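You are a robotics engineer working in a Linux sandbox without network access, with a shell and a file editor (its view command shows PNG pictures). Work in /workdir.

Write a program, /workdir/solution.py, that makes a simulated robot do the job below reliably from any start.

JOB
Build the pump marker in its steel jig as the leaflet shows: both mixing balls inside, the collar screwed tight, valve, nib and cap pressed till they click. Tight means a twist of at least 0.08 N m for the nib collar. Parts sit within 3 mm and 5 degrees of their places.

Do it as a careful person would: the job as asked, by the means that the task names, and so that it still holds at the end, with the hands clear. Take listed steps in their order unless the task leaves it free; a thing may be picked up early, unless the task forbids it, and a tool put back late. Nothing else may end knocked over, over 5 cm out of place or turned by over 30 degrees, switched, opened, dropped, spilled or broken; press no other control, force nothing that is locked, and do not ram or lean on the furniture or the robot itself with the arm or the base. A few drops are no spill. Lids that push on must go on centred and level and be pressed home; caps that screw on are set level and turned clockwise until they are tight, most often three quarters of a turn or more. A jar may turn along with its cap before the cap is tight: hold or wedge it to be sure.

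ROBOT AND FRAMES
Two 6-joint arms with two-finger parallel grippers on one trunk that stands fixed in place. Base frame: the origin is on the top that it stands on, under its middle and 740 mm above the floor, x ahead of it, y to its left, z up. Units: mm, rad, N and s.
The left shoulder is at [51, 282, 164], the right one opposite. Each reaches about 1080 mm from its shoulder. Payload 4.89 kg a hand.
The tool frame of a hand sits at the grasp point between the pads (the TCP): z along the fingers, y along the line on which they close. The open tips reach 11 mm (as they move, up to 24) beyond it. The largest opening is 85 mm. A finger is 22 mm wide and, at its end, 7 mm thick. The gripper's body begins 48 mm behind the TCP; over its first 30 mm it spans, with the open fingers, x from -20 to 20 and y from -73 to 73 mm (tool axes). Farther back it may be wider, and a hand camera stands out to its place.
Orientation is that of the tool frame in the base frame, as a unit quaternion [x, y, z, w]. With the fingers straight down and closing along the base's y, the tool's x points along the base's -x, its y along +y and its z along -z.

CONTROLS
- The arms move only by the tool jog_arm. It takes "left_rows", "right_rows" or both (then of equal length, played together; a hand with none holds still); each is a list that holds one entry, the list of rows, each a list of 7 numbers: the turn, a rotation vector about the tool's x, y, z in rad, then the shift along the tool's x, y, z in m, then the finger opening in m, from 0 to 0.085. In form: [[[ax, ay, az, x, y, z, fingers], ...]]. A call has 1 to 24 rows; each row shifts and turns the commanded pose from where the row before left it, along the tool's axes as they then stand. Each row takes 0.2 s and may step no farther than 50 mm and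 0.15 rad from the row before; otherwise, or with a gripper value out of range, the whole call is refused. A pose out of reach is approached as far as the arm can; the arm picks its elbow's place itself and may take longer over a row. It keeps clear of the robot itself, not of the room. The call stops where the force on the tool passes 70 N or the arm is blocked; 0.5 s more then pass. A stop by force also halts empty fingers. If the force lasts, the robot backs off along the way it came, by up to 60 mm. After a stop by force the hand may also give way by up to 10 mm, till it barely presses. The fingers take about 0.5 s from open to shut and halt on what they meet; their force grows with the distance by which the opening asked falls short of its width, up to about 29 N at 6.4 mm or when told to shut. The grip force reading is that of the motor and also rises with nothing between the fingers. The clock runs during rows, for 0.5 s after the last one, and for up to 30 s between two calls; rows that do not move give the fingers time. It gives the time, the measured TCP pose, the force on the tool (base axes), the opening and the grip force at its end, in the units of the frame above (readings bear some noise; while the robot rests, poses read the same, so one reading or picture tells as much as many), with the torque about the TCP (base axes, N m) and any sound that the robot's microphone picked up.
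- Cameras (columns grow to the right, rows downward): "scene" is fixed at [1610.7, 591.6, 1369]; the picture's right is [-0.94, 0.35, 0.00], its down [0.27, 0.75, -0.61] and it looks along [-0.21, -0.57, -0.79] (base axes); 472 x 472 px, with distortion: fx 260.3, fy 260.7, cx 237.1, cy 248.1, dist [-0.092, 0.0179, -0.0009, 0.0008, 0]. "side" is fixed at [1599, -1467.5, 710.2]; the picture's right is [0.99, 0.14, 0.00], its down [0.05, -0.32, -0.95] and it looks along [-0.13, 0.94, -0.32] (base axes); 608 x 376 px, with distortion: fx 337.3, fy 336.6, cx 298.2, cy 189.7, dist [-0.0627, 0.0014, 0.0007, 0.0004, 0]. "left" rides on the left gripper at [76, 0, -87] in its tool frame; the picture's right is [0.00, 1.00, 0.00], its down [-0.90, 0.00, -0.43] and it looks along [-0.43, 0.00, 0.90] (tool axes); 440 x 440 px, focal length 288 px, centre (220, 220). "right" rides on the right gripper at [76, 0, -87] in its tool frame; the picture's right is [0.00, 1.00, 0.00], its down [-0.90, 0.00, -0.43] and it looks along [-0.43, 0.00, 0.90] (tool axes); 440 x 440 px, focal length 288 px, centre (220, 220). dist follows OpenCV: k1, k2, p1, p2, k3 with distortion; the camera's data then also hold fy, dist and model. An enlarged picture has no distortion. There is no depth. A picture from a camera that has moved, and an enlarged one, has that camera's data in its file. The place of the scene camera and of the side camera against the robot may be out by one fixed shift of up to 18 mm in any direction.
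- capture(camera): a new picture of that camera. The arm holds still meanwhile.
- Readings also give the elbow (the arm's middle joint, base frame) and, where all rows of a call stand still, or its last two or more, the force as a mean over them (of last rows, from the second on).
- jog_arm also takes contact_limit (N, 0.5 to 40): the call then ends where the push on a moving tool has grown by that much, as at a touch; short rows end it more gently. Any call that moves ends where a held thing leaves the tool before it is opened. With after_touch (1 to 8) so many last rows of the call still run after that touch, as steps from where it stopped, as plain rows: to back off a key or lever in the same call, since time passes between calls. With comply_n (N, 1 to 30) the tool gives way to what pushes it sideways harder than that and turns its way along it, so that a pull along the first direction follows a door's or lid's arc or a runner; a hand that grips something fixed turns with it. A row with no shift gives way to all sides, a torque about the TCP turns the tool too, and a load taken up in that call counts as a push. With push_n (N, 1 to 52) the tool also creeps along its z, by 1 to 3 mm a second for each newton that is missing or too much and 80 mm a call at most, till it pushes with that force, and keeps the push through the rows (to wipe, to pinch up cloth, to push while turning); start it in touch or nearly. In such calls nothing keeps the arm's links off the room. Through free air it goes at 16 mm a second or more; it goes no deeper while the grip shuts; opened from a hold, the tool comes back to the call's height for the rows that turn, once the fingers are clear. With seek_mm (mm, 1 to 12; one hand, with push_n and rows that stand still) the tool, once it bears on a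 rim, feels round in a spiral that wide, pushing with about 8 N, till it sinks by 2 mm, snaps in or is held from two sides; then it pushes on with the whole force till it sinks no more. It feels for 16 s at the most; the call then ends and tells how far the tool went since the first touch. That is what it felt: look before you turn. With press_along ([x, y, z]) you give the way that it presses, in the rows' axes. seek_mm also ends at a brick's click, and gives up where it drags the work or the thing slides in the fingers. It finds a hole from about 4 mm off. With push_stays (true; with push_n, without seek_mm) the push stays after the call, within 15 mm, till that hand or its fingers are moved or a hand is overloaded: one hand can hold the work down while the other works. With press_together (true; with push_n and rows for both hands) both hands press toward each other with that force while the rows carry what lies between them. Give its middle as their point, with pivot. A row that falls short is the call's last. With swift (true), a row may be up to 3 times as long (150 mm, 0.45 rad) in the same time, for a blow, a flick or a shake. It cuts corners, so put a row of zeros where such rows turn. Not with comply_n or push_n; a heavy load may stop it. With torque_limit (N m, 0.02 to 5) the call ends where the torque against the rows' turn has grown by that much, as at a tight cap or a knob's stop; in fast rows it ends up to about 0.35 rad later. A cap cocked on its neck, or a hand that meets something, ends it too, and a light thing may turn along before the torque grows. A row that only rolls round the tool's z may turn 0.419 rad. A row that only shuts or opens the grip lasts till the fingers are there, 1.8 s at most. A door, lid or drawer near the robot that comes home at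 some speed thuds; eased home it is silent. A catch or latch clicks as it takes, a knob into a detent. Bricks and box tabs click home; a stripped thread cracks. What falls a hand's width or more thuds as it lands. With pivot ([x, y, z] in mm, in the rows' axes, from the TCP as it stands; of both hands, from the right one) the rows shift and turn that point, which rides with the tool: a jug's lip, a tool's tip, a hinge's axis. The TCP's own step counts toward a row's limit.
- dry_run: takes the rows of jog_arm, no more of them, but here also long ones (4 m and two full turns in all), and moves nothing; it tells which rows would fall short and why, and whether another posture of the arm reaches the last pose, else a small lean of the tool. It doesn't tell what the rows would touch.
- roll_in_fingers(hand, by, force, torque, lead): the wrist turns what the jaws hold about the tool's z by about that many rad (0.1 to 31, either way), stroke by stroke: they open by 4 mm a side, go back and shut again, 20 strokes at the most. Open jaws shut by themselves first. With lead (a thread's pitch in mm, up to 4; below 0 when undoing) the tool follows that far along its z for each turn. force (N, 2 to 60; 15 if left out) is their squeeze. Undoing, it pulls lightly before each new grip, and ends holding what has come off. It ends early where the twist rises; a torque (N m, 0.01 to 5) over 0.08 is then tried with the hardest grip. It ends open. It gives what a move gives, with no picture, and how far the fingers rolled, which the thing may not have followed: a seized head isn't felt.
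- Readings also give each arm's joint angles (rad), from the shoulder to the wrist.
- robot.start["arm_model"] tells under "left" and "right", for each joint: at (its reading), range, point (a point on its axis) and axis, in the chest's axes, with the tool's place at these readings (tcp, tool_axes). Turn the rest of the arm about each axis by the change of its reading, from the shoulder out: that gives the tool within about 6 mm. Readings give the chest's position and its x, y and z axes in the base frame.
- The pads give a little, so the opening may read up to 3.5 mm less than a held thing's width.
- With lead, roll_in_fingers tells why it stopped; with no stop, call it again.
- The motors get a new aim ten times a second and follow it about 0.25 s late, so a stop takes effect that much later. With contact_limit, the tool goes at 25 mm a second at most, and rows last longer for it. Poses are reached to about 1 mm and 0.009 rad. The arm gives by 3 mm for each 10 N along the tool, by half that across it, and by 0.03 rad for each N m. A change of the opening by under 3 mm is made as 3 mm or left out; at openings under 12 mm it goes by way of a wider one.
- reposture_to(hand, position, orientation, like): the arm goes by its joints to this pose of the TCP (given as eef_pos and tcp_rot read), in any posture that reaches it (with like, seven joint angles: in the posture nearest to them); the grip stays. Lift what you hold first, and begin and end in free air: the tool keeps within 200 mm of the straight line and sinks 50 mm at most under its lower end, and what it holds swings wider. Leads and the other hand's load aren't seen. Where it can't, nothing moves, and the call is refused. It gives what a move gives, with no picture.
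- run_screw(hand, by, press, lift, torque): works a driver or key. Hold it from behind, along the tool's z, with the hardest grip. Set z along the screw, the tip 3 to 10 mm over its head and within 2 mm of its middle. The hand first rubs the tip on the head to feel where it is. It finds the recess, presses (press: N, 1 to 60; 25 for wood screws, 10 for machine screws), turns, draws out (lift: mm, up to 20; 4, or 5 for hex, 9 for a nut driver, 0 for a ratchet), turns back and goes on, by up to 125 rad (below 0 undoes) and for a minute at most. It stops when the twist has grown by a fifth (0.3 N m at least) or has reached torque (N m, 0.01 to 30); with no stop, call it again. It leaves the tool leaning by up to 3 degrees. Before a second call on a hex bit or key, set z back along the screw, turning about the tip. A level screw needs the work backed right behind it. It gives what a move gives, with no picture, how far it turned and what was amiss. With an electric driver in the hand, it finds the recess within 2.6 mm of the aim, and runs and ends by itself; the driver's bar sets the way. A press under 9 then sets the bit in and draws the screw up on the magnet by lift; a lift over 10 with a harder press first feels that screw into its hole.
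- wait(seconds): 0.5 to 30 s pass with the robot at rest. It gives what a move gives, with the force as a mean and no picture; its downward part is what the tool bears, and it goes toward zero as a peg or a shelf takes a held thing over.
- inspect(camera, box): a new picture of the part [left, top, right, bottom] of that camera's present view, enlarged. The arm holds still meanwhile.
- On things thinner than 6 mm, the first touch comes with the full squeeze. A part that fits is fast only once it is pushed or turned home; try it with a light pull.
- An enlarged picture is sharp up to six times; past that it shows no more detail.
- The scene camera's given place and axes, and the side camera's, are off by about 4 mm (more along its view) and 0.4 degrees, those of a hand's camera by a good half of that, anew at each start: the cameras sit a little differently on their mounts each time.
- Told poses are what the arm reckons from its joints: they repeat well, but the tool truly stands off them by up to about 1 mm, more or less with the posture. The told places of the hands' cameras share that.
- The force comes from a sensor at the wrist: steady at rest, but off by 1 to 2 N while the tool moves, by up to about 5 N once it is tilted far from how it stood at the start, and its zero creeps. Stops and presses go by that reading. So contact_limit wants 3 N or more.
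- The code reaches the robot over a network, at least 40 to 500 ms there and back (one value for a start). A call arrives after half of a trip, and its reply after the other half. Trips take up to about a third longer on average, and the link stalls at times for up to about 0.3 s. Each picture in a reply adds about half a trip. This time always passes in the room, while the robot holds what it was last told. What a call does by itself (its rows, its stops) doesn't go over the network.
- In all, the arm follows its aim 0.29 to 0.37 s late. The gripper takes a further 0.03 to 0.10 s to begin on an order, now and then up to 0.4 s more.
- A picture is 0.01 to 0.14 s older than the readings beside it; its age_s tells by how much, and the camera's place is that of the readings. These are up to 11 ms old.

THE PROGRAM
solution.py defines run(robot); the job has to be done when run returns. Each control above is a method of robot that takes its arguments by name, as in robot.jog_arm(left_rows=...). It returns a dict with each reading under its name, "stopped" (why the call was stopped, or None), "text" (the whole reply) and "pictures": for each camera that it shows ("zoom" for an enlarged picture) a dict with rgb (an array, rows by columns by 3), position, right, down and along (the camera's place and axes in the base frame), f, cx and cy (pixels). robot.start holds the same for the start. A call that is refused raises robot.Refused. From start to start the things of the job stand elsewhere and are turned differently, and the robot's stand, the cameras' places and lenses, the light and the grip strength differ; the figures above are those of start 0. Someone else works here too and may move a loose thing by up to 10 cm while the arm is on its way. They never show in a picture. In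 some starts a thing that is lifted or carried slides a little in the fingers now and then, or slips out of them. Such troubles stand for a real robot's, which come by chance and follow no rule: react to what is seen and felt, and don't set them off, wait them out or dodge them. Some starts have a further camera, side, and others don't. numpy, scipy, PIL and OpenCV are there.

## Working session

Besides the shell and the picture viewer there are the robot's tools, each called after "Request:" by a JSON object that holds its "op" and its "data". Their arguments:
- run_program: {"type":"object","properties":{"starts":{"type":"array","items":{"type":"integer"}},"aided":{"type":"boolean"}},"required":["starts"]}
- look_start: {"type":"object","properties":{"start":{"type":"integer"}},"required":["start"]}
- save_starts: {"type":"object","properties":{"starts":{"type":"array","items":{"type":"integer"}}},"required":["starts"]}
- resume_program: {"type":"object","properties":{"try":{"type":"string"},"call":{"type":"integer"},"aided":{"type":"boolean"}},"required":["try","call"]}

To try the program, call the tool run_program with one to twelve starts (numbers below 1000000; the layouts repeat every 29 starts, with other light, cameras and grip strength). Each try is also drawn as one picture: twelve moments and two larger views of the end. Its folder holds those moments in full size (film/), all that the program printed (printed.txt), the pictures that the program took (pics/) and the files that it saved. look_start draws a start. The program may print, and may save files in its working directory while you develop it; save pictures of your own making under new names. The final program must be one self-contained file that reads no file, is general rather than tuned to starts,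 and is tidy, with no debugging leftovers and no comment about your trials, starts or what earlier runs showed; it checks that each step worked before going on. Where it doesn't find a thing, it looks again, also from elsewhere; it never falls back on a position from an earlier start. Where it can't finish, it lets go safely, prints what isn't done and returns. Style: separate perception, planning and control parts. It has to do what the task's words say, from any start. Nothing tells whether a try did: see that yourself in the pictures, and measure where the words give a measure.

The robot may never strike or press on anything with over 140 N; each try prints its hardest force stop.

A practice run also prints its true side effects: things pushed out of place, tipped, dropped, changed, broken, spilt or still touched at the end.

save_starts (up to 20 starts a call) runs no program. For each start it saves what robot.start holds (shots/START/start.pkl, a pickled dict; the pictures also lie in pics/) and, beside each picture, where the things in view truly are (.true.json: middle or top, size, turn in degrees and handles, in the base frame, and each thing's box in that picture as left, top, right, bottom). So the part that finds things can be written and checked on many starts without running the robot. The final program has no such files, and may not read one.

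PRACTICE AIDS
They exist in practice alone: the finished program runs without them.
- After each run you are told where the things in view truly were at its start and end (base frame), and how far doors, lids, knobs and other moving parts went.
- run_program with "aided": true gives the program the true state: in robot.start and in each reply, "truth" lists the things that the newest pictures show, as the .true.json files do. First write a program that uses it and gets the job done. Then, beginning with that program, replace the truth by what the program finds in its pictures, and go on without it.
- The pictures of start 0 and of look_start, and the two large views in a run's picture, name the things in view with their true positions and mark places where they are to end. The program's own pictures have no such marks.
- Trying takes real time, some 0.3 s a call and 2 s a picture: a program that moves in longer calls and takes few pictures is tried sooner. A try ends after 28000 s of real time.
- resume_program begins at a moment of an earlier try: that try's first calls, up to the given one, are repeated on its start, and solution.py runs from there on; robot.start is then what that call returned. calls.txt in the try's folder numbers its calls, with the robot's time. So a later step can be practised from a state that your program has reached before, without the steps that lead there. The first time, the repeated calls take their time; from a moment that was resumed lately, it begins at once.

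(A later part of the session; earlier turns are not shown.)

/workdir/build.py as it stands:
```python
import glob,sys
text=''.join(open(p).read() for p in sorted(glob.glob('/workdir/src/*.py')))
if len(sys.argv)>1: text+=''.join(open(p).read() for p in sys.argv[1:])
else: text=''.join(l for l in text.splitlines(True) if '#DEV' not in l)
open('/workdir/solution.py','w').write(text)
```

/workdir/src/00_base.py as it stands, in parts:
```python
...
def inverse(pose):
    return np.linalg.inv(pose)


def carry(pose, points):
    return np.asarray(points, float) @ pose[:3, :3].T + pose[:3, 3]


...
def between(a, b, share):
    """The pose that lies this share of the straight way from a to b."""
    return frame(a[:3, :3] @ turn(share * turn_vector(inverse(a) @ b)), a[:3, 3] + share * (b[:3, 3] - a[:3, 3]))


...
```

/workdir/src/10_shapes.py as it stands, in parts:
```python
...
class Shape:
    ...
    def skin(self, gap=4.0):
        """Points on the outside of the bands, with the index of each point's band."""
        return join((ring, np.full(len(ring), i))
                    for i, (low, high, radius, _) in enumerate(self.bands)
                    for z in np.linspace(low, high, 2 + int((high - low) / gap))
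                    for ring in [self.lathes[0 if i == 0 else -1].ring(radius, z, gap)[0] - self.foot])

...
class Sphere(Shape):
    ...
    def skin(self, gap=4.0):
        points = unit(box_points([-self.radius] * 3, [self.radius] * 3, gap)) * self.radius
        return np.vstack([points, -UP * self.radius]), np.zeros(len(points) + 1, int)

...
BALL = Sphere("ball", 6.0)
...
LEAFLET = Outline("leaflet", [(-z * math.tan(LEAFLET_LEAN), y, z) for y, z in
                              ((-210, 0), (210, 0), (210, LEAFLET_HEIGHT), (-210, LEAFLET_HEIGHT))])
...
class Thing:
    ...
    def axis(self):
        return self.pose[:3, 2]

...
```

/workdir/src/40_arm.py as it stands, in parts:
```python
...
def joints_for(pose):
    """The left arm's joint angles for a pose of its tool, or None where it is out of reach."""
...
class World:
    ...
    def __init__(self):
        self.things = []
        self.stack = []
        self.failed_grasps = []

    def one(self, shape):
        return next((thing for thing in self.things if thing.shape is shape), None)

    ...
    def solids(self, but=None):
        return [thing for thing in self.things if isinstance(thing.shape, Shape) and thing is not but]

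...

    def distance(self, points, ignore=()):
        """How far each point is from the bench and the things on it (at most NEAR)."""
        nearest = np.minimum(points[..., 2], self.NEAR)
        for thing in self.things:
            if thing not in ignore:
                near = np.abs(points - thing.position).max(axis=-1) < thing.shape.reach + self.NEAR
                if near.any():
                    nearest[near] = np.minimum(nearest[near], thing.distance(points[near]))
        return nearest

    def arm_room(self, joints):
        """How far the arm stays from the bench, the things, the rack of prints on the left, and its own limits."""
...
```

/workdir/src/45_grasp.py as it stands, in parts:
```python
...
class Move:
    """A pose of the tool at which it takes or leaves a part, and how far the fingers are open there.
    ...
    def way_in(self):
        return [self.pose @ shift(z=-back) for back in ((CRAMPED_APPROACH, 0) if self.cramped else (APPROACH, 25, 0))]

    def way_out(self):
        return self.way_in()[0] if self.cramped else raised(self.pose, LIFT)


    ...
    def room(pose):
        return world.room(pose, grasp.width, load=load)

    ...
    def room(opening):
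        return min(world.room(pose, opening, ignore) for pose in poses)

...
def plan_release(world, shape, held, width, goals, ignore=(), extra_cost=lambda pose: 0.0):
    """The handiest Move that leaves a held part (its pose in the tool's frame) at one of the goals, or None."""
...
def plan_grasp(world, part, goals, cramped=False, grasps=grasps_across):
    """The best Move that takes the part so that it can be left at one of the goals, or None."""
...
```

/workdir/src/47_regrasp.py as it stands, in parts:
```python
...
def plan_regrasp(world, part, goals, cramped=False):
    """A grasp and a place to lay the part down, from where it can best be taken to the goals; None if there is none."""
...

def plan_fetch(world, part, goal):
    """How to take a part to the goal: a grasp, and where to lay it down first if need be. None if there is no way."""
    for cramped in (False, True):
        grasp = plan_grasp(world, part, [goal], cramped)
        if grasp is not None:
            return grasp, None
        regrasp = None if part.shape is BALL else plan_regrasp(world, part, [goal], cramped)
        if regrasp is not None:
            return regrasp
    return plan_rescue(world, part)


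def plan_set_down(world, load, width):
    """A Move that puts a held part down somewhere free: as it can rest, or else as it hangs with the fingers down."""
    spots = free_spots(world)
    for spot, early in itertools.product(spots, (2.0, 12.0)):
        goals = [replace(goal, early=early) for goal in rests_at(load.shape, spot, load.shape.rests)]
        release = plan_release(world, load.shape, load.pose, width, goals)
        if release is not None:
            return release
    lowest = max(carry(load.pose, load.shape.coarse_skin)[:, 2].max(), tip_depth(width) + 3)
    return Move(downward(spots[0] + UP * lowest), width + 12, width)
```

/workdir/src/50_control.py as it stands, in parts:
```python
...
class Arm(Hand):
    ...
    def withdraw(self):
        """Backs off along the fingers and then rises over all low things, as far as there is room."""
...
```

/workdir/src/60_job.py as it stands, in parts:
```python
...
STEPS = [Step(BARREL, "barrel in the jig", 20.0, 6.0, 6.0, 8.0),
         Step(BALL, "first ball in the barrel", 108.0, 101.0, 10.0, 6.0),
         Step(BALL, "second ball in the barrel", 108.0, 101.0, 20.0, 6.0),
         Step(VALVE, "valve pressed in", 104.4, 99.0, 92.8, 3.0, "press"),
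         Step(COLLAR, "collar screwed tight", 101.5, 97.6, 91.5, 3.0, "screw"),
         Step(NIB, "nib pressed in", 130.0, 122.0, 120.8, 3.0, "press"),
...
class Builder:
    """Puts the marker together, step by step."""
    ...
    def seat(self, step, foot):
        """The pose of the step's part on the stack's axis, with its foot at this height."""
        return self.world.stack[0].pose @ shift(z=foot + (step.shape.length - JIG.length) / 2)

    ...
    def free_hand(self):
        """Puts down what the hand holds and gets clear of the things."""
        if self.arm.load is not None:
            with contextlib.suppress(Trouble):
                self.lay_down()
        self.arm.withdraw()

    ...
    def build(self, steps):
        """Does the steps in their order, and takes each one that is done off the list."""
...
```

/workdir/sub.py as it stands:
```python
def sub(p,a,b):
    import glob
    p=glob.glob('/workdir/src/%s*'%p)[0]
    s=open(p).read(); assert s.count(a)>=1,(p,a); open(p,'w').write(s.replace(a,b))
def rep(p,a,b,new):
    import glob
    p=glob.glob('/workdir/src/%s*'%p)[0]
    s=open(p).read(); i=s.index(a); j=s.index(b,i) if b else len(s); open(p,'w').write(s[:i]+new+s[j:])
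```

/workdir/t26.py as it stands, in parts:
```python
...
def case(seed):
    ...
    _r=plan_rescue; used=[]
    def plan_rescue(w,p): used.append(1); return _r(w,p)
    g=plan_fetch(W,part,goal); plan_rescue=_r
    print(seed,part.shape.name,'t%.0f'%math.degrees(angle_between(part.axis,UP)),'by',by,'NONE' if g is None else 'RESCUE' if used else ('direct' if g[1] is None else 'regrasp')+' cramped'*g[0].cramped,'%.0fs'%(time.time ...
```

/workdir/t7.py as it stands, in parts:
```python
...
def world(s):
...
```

```bash
cd /workdir && cat > t27.py <<'E'
exec(open('t26.py').read())
for seed in map(int,sys.argv[1:]):
    W,p,goal,by=case(seed)
    sk=carry(p.pose,p.shape.skin(1.5)[0])
    print(seed,p.position,[(t.shape.name,round(t.distance(sk).min(),1),(t.position-p.position).round().tolist(),t.axis.round(1).tolist()) for t in W.things if t is not p and t.distance(sk).min()<30])
    for gen in grasps_across,grasps_askew:
        G=list(gen(W,p,[goal])); G=sorted(G,key=lambda g:g[0])[:1500]; R=np.array([W.room(g[2],g[3],[p]) for g in G]); print('  options',len(G),'room',np.sort(R)[::-1][:8] if len(R) else '',flush=True)
        for k in np.argsort(-R)[:3]:
            pose,w=G[k][2:]; m=Move(pose,w,w)
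            print('    ',pose[:3,2],pose[:3,0],round(R[k],1),round(W.arm_room(joints_for(pose))),[round(W.room(between(pose,m.way_in()[0],s),w+7),1) for s in (0,.1,.22,.45,1)],[round(W.room(between(pose,m.way_out(),s),w,[p]),1) for s in (.17,.5,1)],plan_release(W,BALL,inverse(pose)@p.pose,w,[goal],[p]) is not None)
E
python3 t27.py 24 54 56 9 21 37
```

```text
24 [414.888 354.919   6.   ] [('board', np.float64(14.6), [25.0, -121.0, -6.0], [0.0, 0.0, 1.0]), ('valve', np.float64(0.4), [13.0, -8.0, 5.0], [0.0, 0.0, 1.0])]
  options 34 room [-0.156 -0.156 -0.159 -0.159 -0.696 -0.696 -0.752 -0.752]
     [-0.209  0.153 -0.966] [ 0.78  -0.57  -0.259] -0.2 17 [1.0, 1.2, 4.2, 20.0, 32.0] [2.3, 12.8, 32.0] True
     [-0.209  0.153 -0.966] [-0.78   0.57   0.259] -0.2 17 [1.0, 1.2, 4.2, 20.0, 32.0] [2.3, 12.8, 32.0] True
     [-0.241  0.094 -0.966] [-0.901  0.349  0.259] -0.2 14 [0.5, 0.7, 3.6, 20.0, 32.0] [1.9, 12.6, 32.0] True
  options 1060 room [-0.057 -0.057 -0.057 -0.057 -0.103 -0.103 -0.103 -0.103]
     [ 0.  0. -1.] [-1.  0.  0.] -0.1 5 [-0.1, -0.1, -0.1, -0.1, -0.1] [-0.1, -0.1, -0.1] True
     [ 0.  0. -1.] [ 1. -0.  0.] -0.1 5 [-0.1, -0.1, -0.1, -0.1, -0.1] [-0.1, -0.1, -0.1] True
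     [ 0.  0. -1.] [-1.  0.  0.] -0.1 5 [-0.1, -0.1, -0.1, -0.1, -0.1] [-0.1, -0.1, -0.1] True
54 [533.14  221.161  14.   ] [('board', np.float64(0.0), [6.0, -86.0, -14.0], [0.0, 0.0, 1.0]), ('cap', np.float64(0.4), [-20.0, 8.0, 9.0], [0.8, 0.7, -0.0])]
  options 10 room [ -0.015  -0.015  -0.015  -0.015 -15.33  -15.551 -15.822 -20.603]
     [ 0.  0. -1.] [-0.608  0.794  0.   ] -0.0 74 [-0.2, 0.2, 1.4, 15.8, 32.0] [0.4, 7.4, 32.0] True
     [ 0.  0. -1.] [ 0.608 -0.794  0.   ] -0.0 74 [-0.2, 0.2, 1.4, 15.8, 32.0] [0.4, 7.4, 32.0] True
     [ 0.  0. -1.] [-0.608  0.794  0.   ] -0.0 74 [-0.2, 0.2, 1.4, 15.8, 32.0] [0.4, 7.4, 32.0] True
  options 1500 room [ 0.009  0.009 -0.586 -0.586 -0.606 -0.606 -1.33  -1.33 ]
     [ 0.  0. -1.] [-0.707  0.707  0.   ] 0.0 74 [-0.1, 0.4, 1.4, 15.3, 32.0] [0.5, 6.9, 32.0] True
     [ 0.  0. -1.] [ 0.707 -0.707  0.   ] 0.0 74 [-0.1, 0.4, 1.4, 15.3, 32.0] [0.5, 6.9, 32.0] True
     [ 0.089 -0.331 -0.939] [-0.243  0.907 -0.343] -0.6 4 [-0.6, -2.8, -5.1, -6.0, -7.9] [-0.6, -0.6, -0.6] False
56 [404.58  152.619   6.   ] [('leaflet', np.float64(1.5), [-3.0, -168.0, -6.0], [0.0, 0.0, 1.0]), ('collar', np.float64(21.8), [47.0, 20.0, 15.0], [-0.9, -0.1, -0.5])]
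  options 5 room [-13.571 -13.68  -13.931 -14.078 -14.392]
     [-0.862 -0.084 -0.5  ] [-0.498 -0.049  0.866] -13.6 41 [-13.6, -14.2, -13.1, -8.8, 15.1] [-10.4, 7.1, 32.0] True
     [-0.854  0.141 -0.5  ] [-0.493  0.082  0.866] -13.7 37 [-14.1, -13.6, -12.0, -5.8, 17.7] [-12.6, 4.5, 31.2] True
     [-0.862 -0.084 -0.5  ] [-0.498 -0.049  0.866] -13.9 42 [-13.9, -13.9, -12.8, -7.6, 14.7] [-9.2, 8.4, 31.8] True
  options 1040 room [ 0.846  0.846  0.149 -0.226 -0.226 -0.302 -0.302 -0.723]
     [-0.064  0.239 -0.969] [0.966 0.259 0.   ] 0.8 24 [0.1, 5.9, 8.9, 23.4, 32.0] [6.0, 16.8, 31.4] True
     [-0.    -0.247 -0.969] [ 1. -0.  0.] 0.8 6 [0.1, -1.0, -3.2, -7.3, -17.3] [3.1, 11.4, 31.2] True
     [-0.124  0.214 -0.969] [0.866 0.5   0.   ] 0.1 39 [-0.8, 4.3, 9.8, 22.3, 32.0] [5.0, 14.5, 28.9] True
9 [235.636 113.63    6.   ] [('leaflet', np.float64(0.6), [98.0, -219.0, -6.0], [0.0, 0.0, 1.0])]
  options 2 room [ -4.729 -11.849]
     [-0.11  -0.488 -0.866] [ 0.19   0.845 -0.5  ] -4.7 5 [-4.7, -5.0, 0.3, 10.5, 32.0] [-9.5, -7.4, -6.7] True
     [-0.11  -0.488 -0.866] [-0.19  -0.845  0.5  ] -11.8 5 [-11.8, -11.8, -11.8, -10.5, 5.7] [-11.8, -11.1, -11.6] True
  options 280 room [-0.329 -0.329 -0.457 -0.457 -0.651 -0.651 -0.689 -0.689]
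     [-0.    -0.343 -0.939] [-0.    -0.939  0.343] -0.3 5 [-0.3, -11.8, -11.8, -11.7, -8.2] [-11.7, -11.8, -11.9] True
     [-0.    -0.343 -0.939] [ 0.     0.939 -0.343] -0.3 5 [-0.3, -6.1, -4.1, 2.7, 19.0] [-7.4, -7.7, -11.6] True
     [-0.242 -0.242 -0.939] [-0.664 -0.664  0.343] -0.5 5 [-0.5, -11.9, -11.5, -11.4, -10.8] [-10.9, -11.8, -11.9] True
21 [498.004 258.016   6.   ] [('board', np.float64(18.2), [42.0, -124.0, -6.0], [0.0, 0.0, 1.0]), ('cap', np.float64(0.2), [-2.0, -29.0, 17.0], [-0.0, -1.0, -0.0])]
  options 55 room [-0.861 -0.861 -0.861 -0.861 -1.077 -1.077 -1.077 -1.077]
     [ 0.  0. -1.] [-0.075  0.997  0.   ] -0.9 40 [-0.9, -0.0, 0.8, 6.4, 32.0] [0.1, 1.2, 24.5] True
     [ 0.  0. -1.] [-0.075  0.997  0.   ] -0.9 40 [-0.9, -0.0, 0.8, 6.4, 32.0] [0.1, 1.2, 24.5] True
     [ 0.  0. -1.] [ 0.075 -0.997  0.   ] -0.9 40 [-0.9, -0.0, 0.8, 6.4, 32.0] [0.1, 1.2, 24.5] True
  options 1500 room [ 0.181  0.181 -0.066 -0.066 -0.079 -0.079 -0.091 -0.091]
     [-0.247  0.    -0.969] [0. 1. 0.] 0.2 40 [0.1, 1.1, 2.2, 7.4, 32.0] [1.1, 2.3, 24.4] True
     [-0.247  0.    -0.969] [-0. -1.  0.] 0.2 40 [0.1, 1.1, 2.2, 7.4, 32.0] [1.1, 2.3, 24.4] True
     [ 0.247 -0.    -0.969] [-0. -1.  0.] -0.1 34 [0.1, 1.1, 2.0, 7.4, 32.0] [0.9, 2.1, 23.6] True
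37 [441.191 121.816  14.   ] [('board', np.float64(0.0), [-1.0, 13.0, -14.0], [0.0, 0.0, 1.0]), ('cap', np.float64(0.3), [-31.0, -7.0, 9.0], [-1.0, 0.1, -0.0]), ('ball', np.float64(15.4), [20.0, -19.0, -0.0], [-0.0, 0.0, 1.0])]
  options 8 room [-0.526 -0.526 -0.526 -0.526 -1.207 -1.207 -1.207 -1.207]
     [ 0.  0. -1.] [-0.956 -0.293  0.   ] -0.5 96 [-1.9, 1.1, 2.7, 14.5, 32.0] [0.6, 6.1, 32.0] True
     [ 0.  0. -1.] [0.956 0.293 0.   ] -0.5 96 [-1.9, 1.1, 2.7, 14.5, 32.0] [0.6, 6.1, 32.0] True
     [ 0.  0. -1.] [-0.956 -0.293  0.   ] -0.5 96 [-1.9, 1.1, 2.7, 14.5, 32.0] [0.6, 6.1, 32.0] True
  options 1500 room [ 0.596  0.596  0.052  0.052 -0.003 -0.003 -0.164 -0.164]
     [ 0.064 -0.239 -0.969] [0.966 0.259 0.   ] 0.6 80 [0.1, 3.4, 4.7, 16.3, 32.0] [0.9, 6.2, 32.0] True
     [ 0.064 -0.239 -0.969] [-0.966 -0.259  0.   ] 0.6 80 [0.1, 3.4, 4.7, 16.3, 32.0] [0.9, 6.2, 32.0] True
     [ 0.  0. -1.] [0.966 0.259 0.   ] 0.1 96 [-0.8, 1.4, 3.4, 15.2, 32.0] [0.9, 6.3, 32.0] True
```

```bash
cd /workdir && python3 - <<'E'
from sub import *
sub('40','''        self.failed_grasps = []

''','''        self.failed_grasps = []
        self.give = {}          # how far the hand may shove each light thing

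''')
sub('40','''    def distance(self, points, ignore=()):''','''    def giving_way(self, give, but):
        """The same world, in which the leaflet and the loose parts save one may be shoved so far."""
        other = copy.copy(self)
        other.give = {thing: give for thing in self.solids(but) + [self.one(LEAFLET)] if thing not in self.stack}
        return other

    def distance(self, points, ignore=()):''')
sub('40','''np.minimum(nearest[near], thing.distance(points[near]))''','''np.minimum(nearest[near], thing.distance(points[near]) + self.give.get(thing, 0))''')
rep('47','def plan_fetch(','def plan_set_down','''def plan_fetch(world, part, goal):
    """How to take a part to the goal: a grasp, and where to lay it down first if need be. None if there is no way."""
    for room in (world, world.giving_way(2.5, part), world.giving_way(7.0, part)):
        for cramped in (False, True):
            grasp = plan_grasp(room, part, [goal], cramped)
            if grasp is not None:
                return grasp, None
            regrasp = None if part.shape is BALL else plan_regrasp(room, part, [goal], cramped)
            if regrasp is not None:
                return regrasp
        rescue = plan_rescue(room, part)
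        if rescue is not None:
            return rescue
    return None


''')
s=open('t26.py').read()
s=s.replace("def plan_rescue(w,p): used.append(1); return _r(w,p)","def plan_rescue(w,p): used.append(_r(w,p)); return used[-1]").replace("'RESCUE' if used else (","'GIVE'*len([u for u in used if u is None]),'' if g is None else 'RESCUE' if used and used[-1] else (").replace("'NONE' if g is None else 'GIVE'","'NONE' if g is None else 'GIVE'")
open('t26.py','w').write(s)
E
export OMP_NUM_THREADS=1; (timeout 550 python3 t26.py 24 54 56 $(seq 68 2 300) > v/o1.txt 2>&1 & timeout 550 python3 t26.py 9 21 37 $(seq 69 2 300) > v/o2.txt 2>&1; wait); cat v/o1.txt v/o2.txt | grep -v "  direct"; cat v/o1.txt v/o2.txt | wc -l; grep -n "nib\|inspect" runs/062_start311/calls.txt | wc -l
```

```text
24 ball t0 by valve GIVE direct 20s
54 ball t0 by cap GIVE direct 33s
56 ball t0 by leaflet GIVEGIVE direct 38s
68 valve t180 by collar  regrasp 145s
76 valve t180 by cap  RESCUE 8s
80 cap t180 by ring  regrasp 16s
86 cap t180 by board  regrasp 22s
88 valve t180 by collar  regrasp 114s
96 nib t90 by board  regrasp 12s
102 valve t180 by board  regrasp 62s
104 collar t180 by board  regrasp 25s
9 ball t0 by leaflet GIVEGIVE direct 19s
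21 ball t0 by cap GIVE RESCUE 36s
37 ball t0 by cap GIVE direct 33s
85 collar t180 by board  regrasp 19s
87 collar t100 by leaflet  regrasp 12s
91 nib t90 by cap  regrasp 10s
99 cap t180 by board  regrasp 14s
101 ball t0 by valve  RESCUE 8s
103 valve t118 by nib  regrasp 11s
109 valve t180 by collar  regrasp 77s
125 valve t180 by board  regrasp 24s
127 valve t74 by leaflet  regrasp 9s
129 valve t180 by board  regrasp 26s
131 valve t118 by ring  regrasp 11s
133 valve t118 by cap  RESCUE 7s
58
173
```

```bash
cd /workdir && wc -l runs/062_start311/calls.txt; grep -n "roll" runs/062_start311/calls.txt; sed -n '232,275p' runs/062_start311/calls.txt | awk '{printf "%s:%s ",$1,$4}'; cat > inj3.py <<'E'


# dev only: begin in the middle of the job
def run(robot):
    b=Builder(robot); steps=STEPS[5:]
    b.arm.withdraw()
    _ti=b.scout.take_in
    def take_in():
        s=_ti(); w=b.world
        if len(w.stack)==1:
            w.stack+=[Thing(st.shape,b.seat(st,st.home)) for st in (STEPS[0],STEPS[3],STEPS[4])]; w.things+=w.stack[1:]
        return s
    b.scout.take_in=take_in
    try: b.build(steps)
    except Trouble as t: print('stopped',t)
    else: print('built')
    b.free_hand()
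E
python3 build.py devhooks.py inj3.py
```

```text
438 runs/062_start311/calls.txt
205:205 444.3 s roll_in_fingers
206:206 473.2 s roll_in_fingers
207:207 486.3 s roll_in_fingers
232:jog_arm 233:inspect 234:jog_arm 235:inspect 236:jog_arm 237:jog_arm 238:jog_arm 239:jog_arm 240:inspect 241:inspect 242:jog_arm 243:inspect 244:inspect 245:jog_arm 246:inspect 247:inspect 248:jog_arm 249:inspect 250:inspect 251:jog_arm 252:jog_arm 253:capture 254:jog_arm 255:jog_arm 256:inspect 257:jog_arm 258:inspect 259:jog_arm 260:inspect 261:jog_arm 262:jog_arm 263:jog_arm 264:jog_arm 265:inspect 266:inspect 267:jog_arm 268:inspect 269:inspect 270:jog_arm 271:inspect 272:inspect 273:jog_arm 274:inspect 275:inspect 
```

Request:
{"op": "resume_program", "data": {"try": "062_start311", "call": 261, "aided": true}}

```text
start 311: the program crashed; ended at 628 s after 0 calls; force stops 0; side effects: none; picture: runs/065_start311/film.png
truly, at the start (base frame, mm): steel marker jig middle [534.0, -42.0, 15.0], turned 165.0 degrees; marker barrel middle [562.0, 63.0, 58.0], turned -104.0 degrees; mixing ball middle [621.0, 178.0, 6.0], turned 156.0 degrees; mixing ball middle [451.0, 226.0, 6.0], turned 52.0 degrees; pump valve middle [542.0, 121.0, 19.0], turned 67.0 degrees; nib collar middle [547.0, 209.0, 23.0], turned -132.0 degrees; felt nib middle [459.0, 75.0, 14.0], turned -180.0 degrees; pump marker cap middle [496.0, 229.0, 24.0], turned 5.0 degrees; marker parts board middle [540.0, 135.0, 8.0], turned 90.0 degrees; pump marker leaflet middle [305.0, -11.0, 133.0], turned 88.0 degrees; address label middle [357.0, 445.0, -155.0], turned 90.0 degrees
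truly, at the end (base frame, mm): steel marker jig middle [534.0, -42.0, 15.0], turned 165.0 degrees; marker barrel middle [534.0, -42.0, 56.0], turned -138.0 degrees; mixing ball middle [529.0, -43.0, 22.0], turned -30.0 degrees; pump valve middle [534.0, -42.0, 104.0], turned -41.0 degrees; nib collar middle [534.0, -42.0, 114.0], turned 55.0 degrees; felt nib middle [417.0, 37.0, 8.0], turned -30.0 degrees; pump marker cap middle [500.0, 229.0, 23.0], turned 3.0 degrees; pump marker leaflet middle [305.0, -11.0, 133.0], turned 88.0 degrees; marker parts board middle [540.0, 135.0, 8.0], turned 90.0 degrees
Traceback (most recent call last):
  File "solution.py", line 2518, in run
    b=Builder(robot); steps=STEPS[5:]
  File "solution.py", line 2157, in __init__
    self.scout = Scout(robot, self.arm, self.world)
                 ~~~~~^^^^^^^^^^^^^^^^^^^^^^^^^^^^^
  File "solution.py", line 1914, in __init__
    self.camera, self.side_camera = (Camera(hand, [arm, self.watcher], robot.start["pictures"][hand.side])
    ^^^^^^^^^^^^^^^^^^^^^^^^^^^^^
  File "solution.py", line 1914, in <genexpr>
    self.camera, self.side_camera = (Camera(hand, [arm, self.watcher], robot.start["pictures"][hand.side])
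                                                                       ~~~~~~~~~~~~~~~~~~~~~~~^^^^^^^^^^^
KeyError: 'left'
```

```bash
cd /workdir && sed -i 's/^    b=Builder(robot); steps/    robot.start["pictures"]={s:robot.capture(camera=s)["pictures"][s] for s in ("left","right")}\n    b=Builder(robot); steps/' inj3.py && python3 build.py devhooks.py inj3.py
```

```text
(no output)
```

Request:
{"op": "resume_program", "data": {"try": "062_start311", "call": 261, "aided": true}}

```text
start 311: the program ran to its end; ended at 1332 s after 309 calls; force stops 0; side effects: none; picture: runs/066_start311/film.png
truly, at the start (base frame, mm): steel marker jig middle [534.0, -42.0, 15.0], turned 165.0 degrees; marker barrel middle [562.0, 63.0, 58.0], turned -104.0 degrees; mixing ball middle [621.0, 178.0, 6.0], turned 156.0 degrees; mixing ball middle [451.0, 226.0, 6.0], turned 52.0 degrees; pump valve middle [542.0, 121.0, 19.0], turned 67.0 degrees; nib collar middle [547.0, 209.0, 23.0], turned -132.0 degrees; felt nib middle [459.0, 75.0, 14.0], turned -180.0 degrees; pump marker cap middle [496.0, 229.0, 24.0], turned 5.0 degrees; marker parts board middle [540.0, 135.0, 8.0], turned 90.0 degrees; pump marker leaflet middle [305.0, -11.0, 133.0], turned 88.0 degrees; address label middle [357.0, 445.0, -155.0], turned 90.0 degrees
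truly, at the end (base frame, mm): steel marker jig middle [534.0, -42.0, 15.0], turned 165.0 degrees; marker barrel middle [534.0, -42.0, 56.0], turned -138.0 degrees; pump valve middle [534.0, -42.0, 104.0], turned -41.0 degrees; nib collar middle [534.0, -42.0, 114.0], turned 55.0 degrees; felt nib middle [586.0, 300.0, 8.0], turned 90.0 degrees; pump marker cap middle [500.0, 229.0, 23.0], turned 3.0 degrees; marker parts board middle [540.0, 135.0, 8.0], turned 90.0 degrees; pump marker leaflet middle [305.0, -11.0, 133.0], turned 88.0 degrees
truly, parts that move: first print browser page turns from -55 (shut) to 55 (open) degrees: -44 at the start, -44 to -44 on the way, -44 at the end
stopped the jig is not to be seen
```

```bash
cd /workdir && cut -c1-230 runs/066_start311/log.txt | grep -v "      k0" | head -70
```

```text
 survey 9 [('board', [538.0, 135.0, 0.0], 0.86), ('leaflet', [400.0, -13.0, 0.0], 0.92), ('jig', [532.0, -42.0, 15.0], 0.0), ('cap', [498.0, 229.0, 24.0], 0.67), ('nib', [415.0, 37.0, 10.0], 0.54)]
 calib 6 [-2.75, 0.08, -0.63] [-5.12, 6.61, 3.06] [534.17, -41.76, 15.0] 0.41
 survey 9 [('board', [540.0, 135.0, 0.0], 0.9), ('leaflet', [402.0, -13.0, 0.0], 0.91), ('jig', [534.0, -42.0, 15.0], 0.0), ('barrel', [532.0, -42.0, 56.0], 0.0), ('valve', [532.0, -42.0, 104.0], 0.0), ('collar', [532.0, -42.0, 11
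STEP nib pressed in 679.4 75
 close nib 3 [417.22, 37.11, 10.34] -> [417.23, 37.04, 7.96] [0.5, 0.87, -0.01] 0.65 0.18
  take nib [421.08, 35.94, 25.92] [0.0, 0.0, -1.0] [0.97, -0.25, 0.0] 35 47 False
   track [-0.25, -0.21, 0.0] 0.76 0.65
   track [-0.22, 0.65, 0.0] 0.76 0.65
   track [0.12, -0.08, 0.0] 0.8 0.65
  lift [[421.0, 36.0, 66.0], [445.0, 74.0, 66.0]]
  lay [587.9, 298.52, 26.14] [0.02, -0.01, -1.0]
    ! stopped in row 16 (left hand): the force on the tool changed by as much as was asked; the commanded pose now lies on the row's line, as far along as the tool got [] [587.7, 298.13, 26.15] [0.9, -0.5, 1.0] 28.9
 close nib 3 [585.3, 299.75, 7.96] -> [584.19, 300.3, 7.73] [0.71, 0.71, -0.0] 0.78 0.24
  take nib [592.71, 308.83, 26.95] [-0.0, -0.0, -1.0] [0.71, 0.71, -0.0] 16 34 False
   track [0.07, 0.04, 0.0] 0.8 0.78
   track [-0.13, 0.29, 0.0] 0.84 0.78
   track [-0.1, 0.11, 0.0] 0.76 0.78
  lift [[593.0, 309.0, 67.0], [554.0, 51.0, 67.0]]
  watch [4.02, 0.22, -3.39] 1.32 0.31
  refit [1.69, 0.29, 0.0] 0.21
 survey 9 [('board', [541.0, 135.0, 0.0], 0.9), ('leaflet', [402.0, -14.0, 0.0], 0.93), ('jig', [534.0, -42.0, 15.0], 0.0), ('barrel', [532.0, -42.0, 56.0], 0.0), ('valve', [532.0, -42.0, 104.0], 0.0), ('collar', [532.0, -42.0, 11
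  refit [1.75, 0.36, 0.0] 0.19
 survey 15 [('board', [541.0, 135.0, 0.0], 0.9), ('leaflet', [402.0, -14.0, 0.0], 0.93), ('jig', [534.0, -42.0, 15.0], 0.0), ('barrel', [532.0, -42.0, 56.0], 0.0), ('valve', [532.0, -42.0, 104.0], 0.0), ('collar', [532.0, -42.0, 1
  refit [1.68, 0.29, 0.0] 0.2
 survey 23 [('board', [541.0, 135.0, 0.0], 0.9), ('leaflet', [402.0, -14.0, 0.0], 0.92), ('jig', [534.0, -42.0, 15.0], 0.0), ('barrel', [532.0, -42.0, 56.0], 0.0), ('valve', [532.0, -42.0, 104.0], 0.0), ('collar', [532.0, -42.0, 1
  refit [1.69, 0.33, 0.0] 0.2
TROUBLE the jig is not to be seen [('jig', [534.0, -42.0, 15.0], 0), ('barrel', [534.0, -42.0, 56.0], 0), ('valve', [534.0, -42.0, 104.0], 0), ('collar', [534.0, -42.0, 114.0], 0), ('nib', [534.0, -12.0, 179.0], 100), ('cap', [500
  lay [573.49, 299.88, 27.06] [0.0, -0.0, -1.0]
    ! stopped in row 17 (left hand): the force on the tool changed by as much as was asked; the commanded pose now lies on the row's line, as far along as the tool got [] [572.72, 299.4, 26.35] [0.7, -0.1, 1.3] 13.3
  refit [1.73, 0.22, 0.0] 0.21
 survey 9 [('board', [541.0, 135.0, 0.0], 0.89), ('leaflet', [402.0, -14.0, 0.0], 0.93), ('jig', [534.0, -42.0, 15.0], 0.0), ('barrel', [532.0, -42.0, 56.0], 0.0), ('valve', [532.0, -42.0, 104.0], 0.0), ('collar', [532.0, -42.0, 1
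  refit [1.69, 0.34, 0.0] 0.21
 survey 15 [('board', [541.0, 135.0, 0.0], 0.89), ('leaflet', [402.0, -14.0, 0.0], 0.93), ('jig', [534.0, -42.0, 15.0], 0.0), ('barrel', [532.0, -42.0, 56.0], 0.0), ('valve', [532.0, -42.0, 104.0], 0.0), ('collar', [532.0, -42.0, 
  refit [1.76, 0.19, 0.0] 0.23
 survey 23 [('board', [541.0, 135.0, 0.0], 0.89), ('leaflet', [402.0, -14.0, 0.0], 0.92), ('jig', [534.0, -42.0, 15.0], 0.0), ('barrel', [532.0, -42.0, 56.0], 0.0), ('valve', [532.0, -42.0, 104.0], 0.0), ('collar', [532.0, -42.0, 
  refit [1.59, 0.35, 0.0] 0.19
TROUBLE the jig is not to be seen [('jig', [534.0, -42.0, 15.0], 0), ('barrel', [534.0, -42.0, 56.0], 0), ('valve', [534.0, -42.0, 104.0], 0), ('collar', [534.0, -42.0, 114.0], 0), ('nib', [584.0, 299.0, 8.0], 90), ('cap', [500.0,
 close nib 3 [584.64, 298.85, 8.61] -> [584.8, 299.41, 7.7] [-1.0, -0.01, -0.0] 0.78 0.25
  take nib [572.76, 299.35, 26.94] [0.0, 0.0, -1.0] [-1.0, -0.01, -0.0] 16 34 False
   track [-0.37, 0.11, 0.0] 0.83 0.78
   track [0.23, 0.09, 0.0] 0.89 0.78
   track [-0.44, 0.04, 0.0] 0.82 0.78
  lift [[573.0, 300.0, 67.0], [542.0, 77.0, 67.0]]
  watch [4.07, 0.1, -3.49] 0.89 0.3
  refit [1.77, 0.28, 0.0] 0.19
 survey 9 [('board', [540.0, 135.0, 0.0], 0.9), ('leaflet', [402.0, -14.0, 0.0], 0.93), ('jig', [534.0, -42.0, 15.0], 0.0), ('barrel', [532.0, -42.0, 56.0], 0.0), ('valve', [532.0, -42.0, 104.0], 0.0), ('collar', [532.0, -42.0, 11
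  refit [1.6, 0.24, 0.0] 0.2
 survey 15 [('board', [541.0, 135.0, 0.0], 0.9), ('leaflet', [402.0, -14.0, 0.0], 0.93), ('jig', [534.0, -42.0, 15.0], 0.0), ('barrel', [532.0, -42.0, 56.0], 0.0), ('valve', [532.0, -42.0, 104.0], 0.0), ('collar', [532.0, -42.0, 1
  refit [1.7, 0.33, 0.0] 0.21
 survey 23 [('board', [541.0, 135.0, 0.0], 0.9), ('leaflet', [402.0, -14.0, 0.0], 0.93), ('jig', [534.0, -42.0, 15.0], 0.0), ('barrel', [532.0, -42.0, 56.0], 0.0), ('valve', [532.0, -42.0, 104.0], 0.0), ('collar', [532.0, -42.0, 1
  refit [1.8, 0.34, 0.0] 0.2
TROUBLE the jig is not to be seen [('jig', [534.0, -42.0, 15.0], 0), ('barrel', [534.0, -42.0, 56.0], 0), ('valve', [534.0, -42.0, 104.0], 0), ('collar', [534.0, -42.0, 114.0], 0), ('nib', [534.0, -12.0, 179.0], 100), ('cap', [500
  lay [574.3, 299.89, 26.64] [0.0, 0.0, -1.0]
    ! stopped in row 17 (left hand): the force on the tool changed by as much as was asked; the commanded pose now lies on the row's line, as far along as the tool got [] [575.27, 300.45, 26.45] [0.4, -0.1, 1.5] 13.3
```

```bash
cd /workdir && python3 - <<'E'
s=open('inj3.py').read()
s=s.replace("        return s\n","        for t,st in zip(w.stack[1:],(STEPS[0],STEPS[3],STEPS[4])): t.pose=b.seat(st,st.home)\n        return s\n")
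open('inj3.py','w').write(s)
E
python3 build.py devhooks.py inj3.py
```

```text
(no output)
```

Request:
{"op": "resume_program", "data": {"try": "062_start311", "call": 261, "aided": true}}

```text
start 311: the program ran to its end; ended at 1032 s after 183 calls; force stops 0; side effects: none; picture: runs/067_start311/film.png
truly, at the start (base frame, mm): steel marker jig middle [534.0, -42.0, 15.0], turned 165.0 degrees; marker barrel middle [562.0, 63.0, 58.0], turned -104.0 degrees; mixing ball middle [621.0, 178.0, 6.0], turned 156.0 degrees; mixing ball middle [451.0, 226.0, 6.0], turned 52.0 degrees; pump valve middle [542.0, 121.0, 19.0], turned 67.0 degrees; nib collar middle [547.0, 209.0, 23.0], turned -132.0 degrees; felt nib middle [459.0, 75.0, 14.0], turned -180.0 degrees; pump marker cap middle [496.0, 229.0, 24.0], turned 5.0 degrees; marker parts board middle [540.0, 135.0, 8.0], turned 90.0 degrees; pump marker leaflet middle [305.0, -11.0, 133.0], turned 88.0 degrees; address label middle [357.0, 445.0, -155.0], turned 90.0 degrees
truly, at the end (base frame, mm): steel marker jig middle [534.0, -42.0, 15.0], turned 165.0 degrees; marker barrel middle [534.0, -42.0, 56.0], turned -137.0 degrees; pump valve middle [534.0, -42.0, 104.0], turned -40.0 degrees; nib collar middle [534.0, -42.0, 114.0], turned 56.0 degrees; felt nib middle [534.0, -42.0, 137.0], turned -161.0 degrees; pump marker cap middle [534.0, -42.0, 135.0], turned 45.0 degrees; pump marker leaflet middle [305.0, -11.0, 133.0], turned 88.0 degrees; marker parts board middle [540.0, 135.0, 8.0], turned 90.0 degrees
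built
```

```bash
cd /workdir && python3 build.py && python3 lint.py 1
cp -r src bak/src_067; python3 build.py devhooks.py
```

```text
once: []
unused in grasps_lengthwise {'goals'}
unused in grasps_askew {'goals'}
unused in edges {'eye'}
undefined set()
2442 lines; long: 0
```

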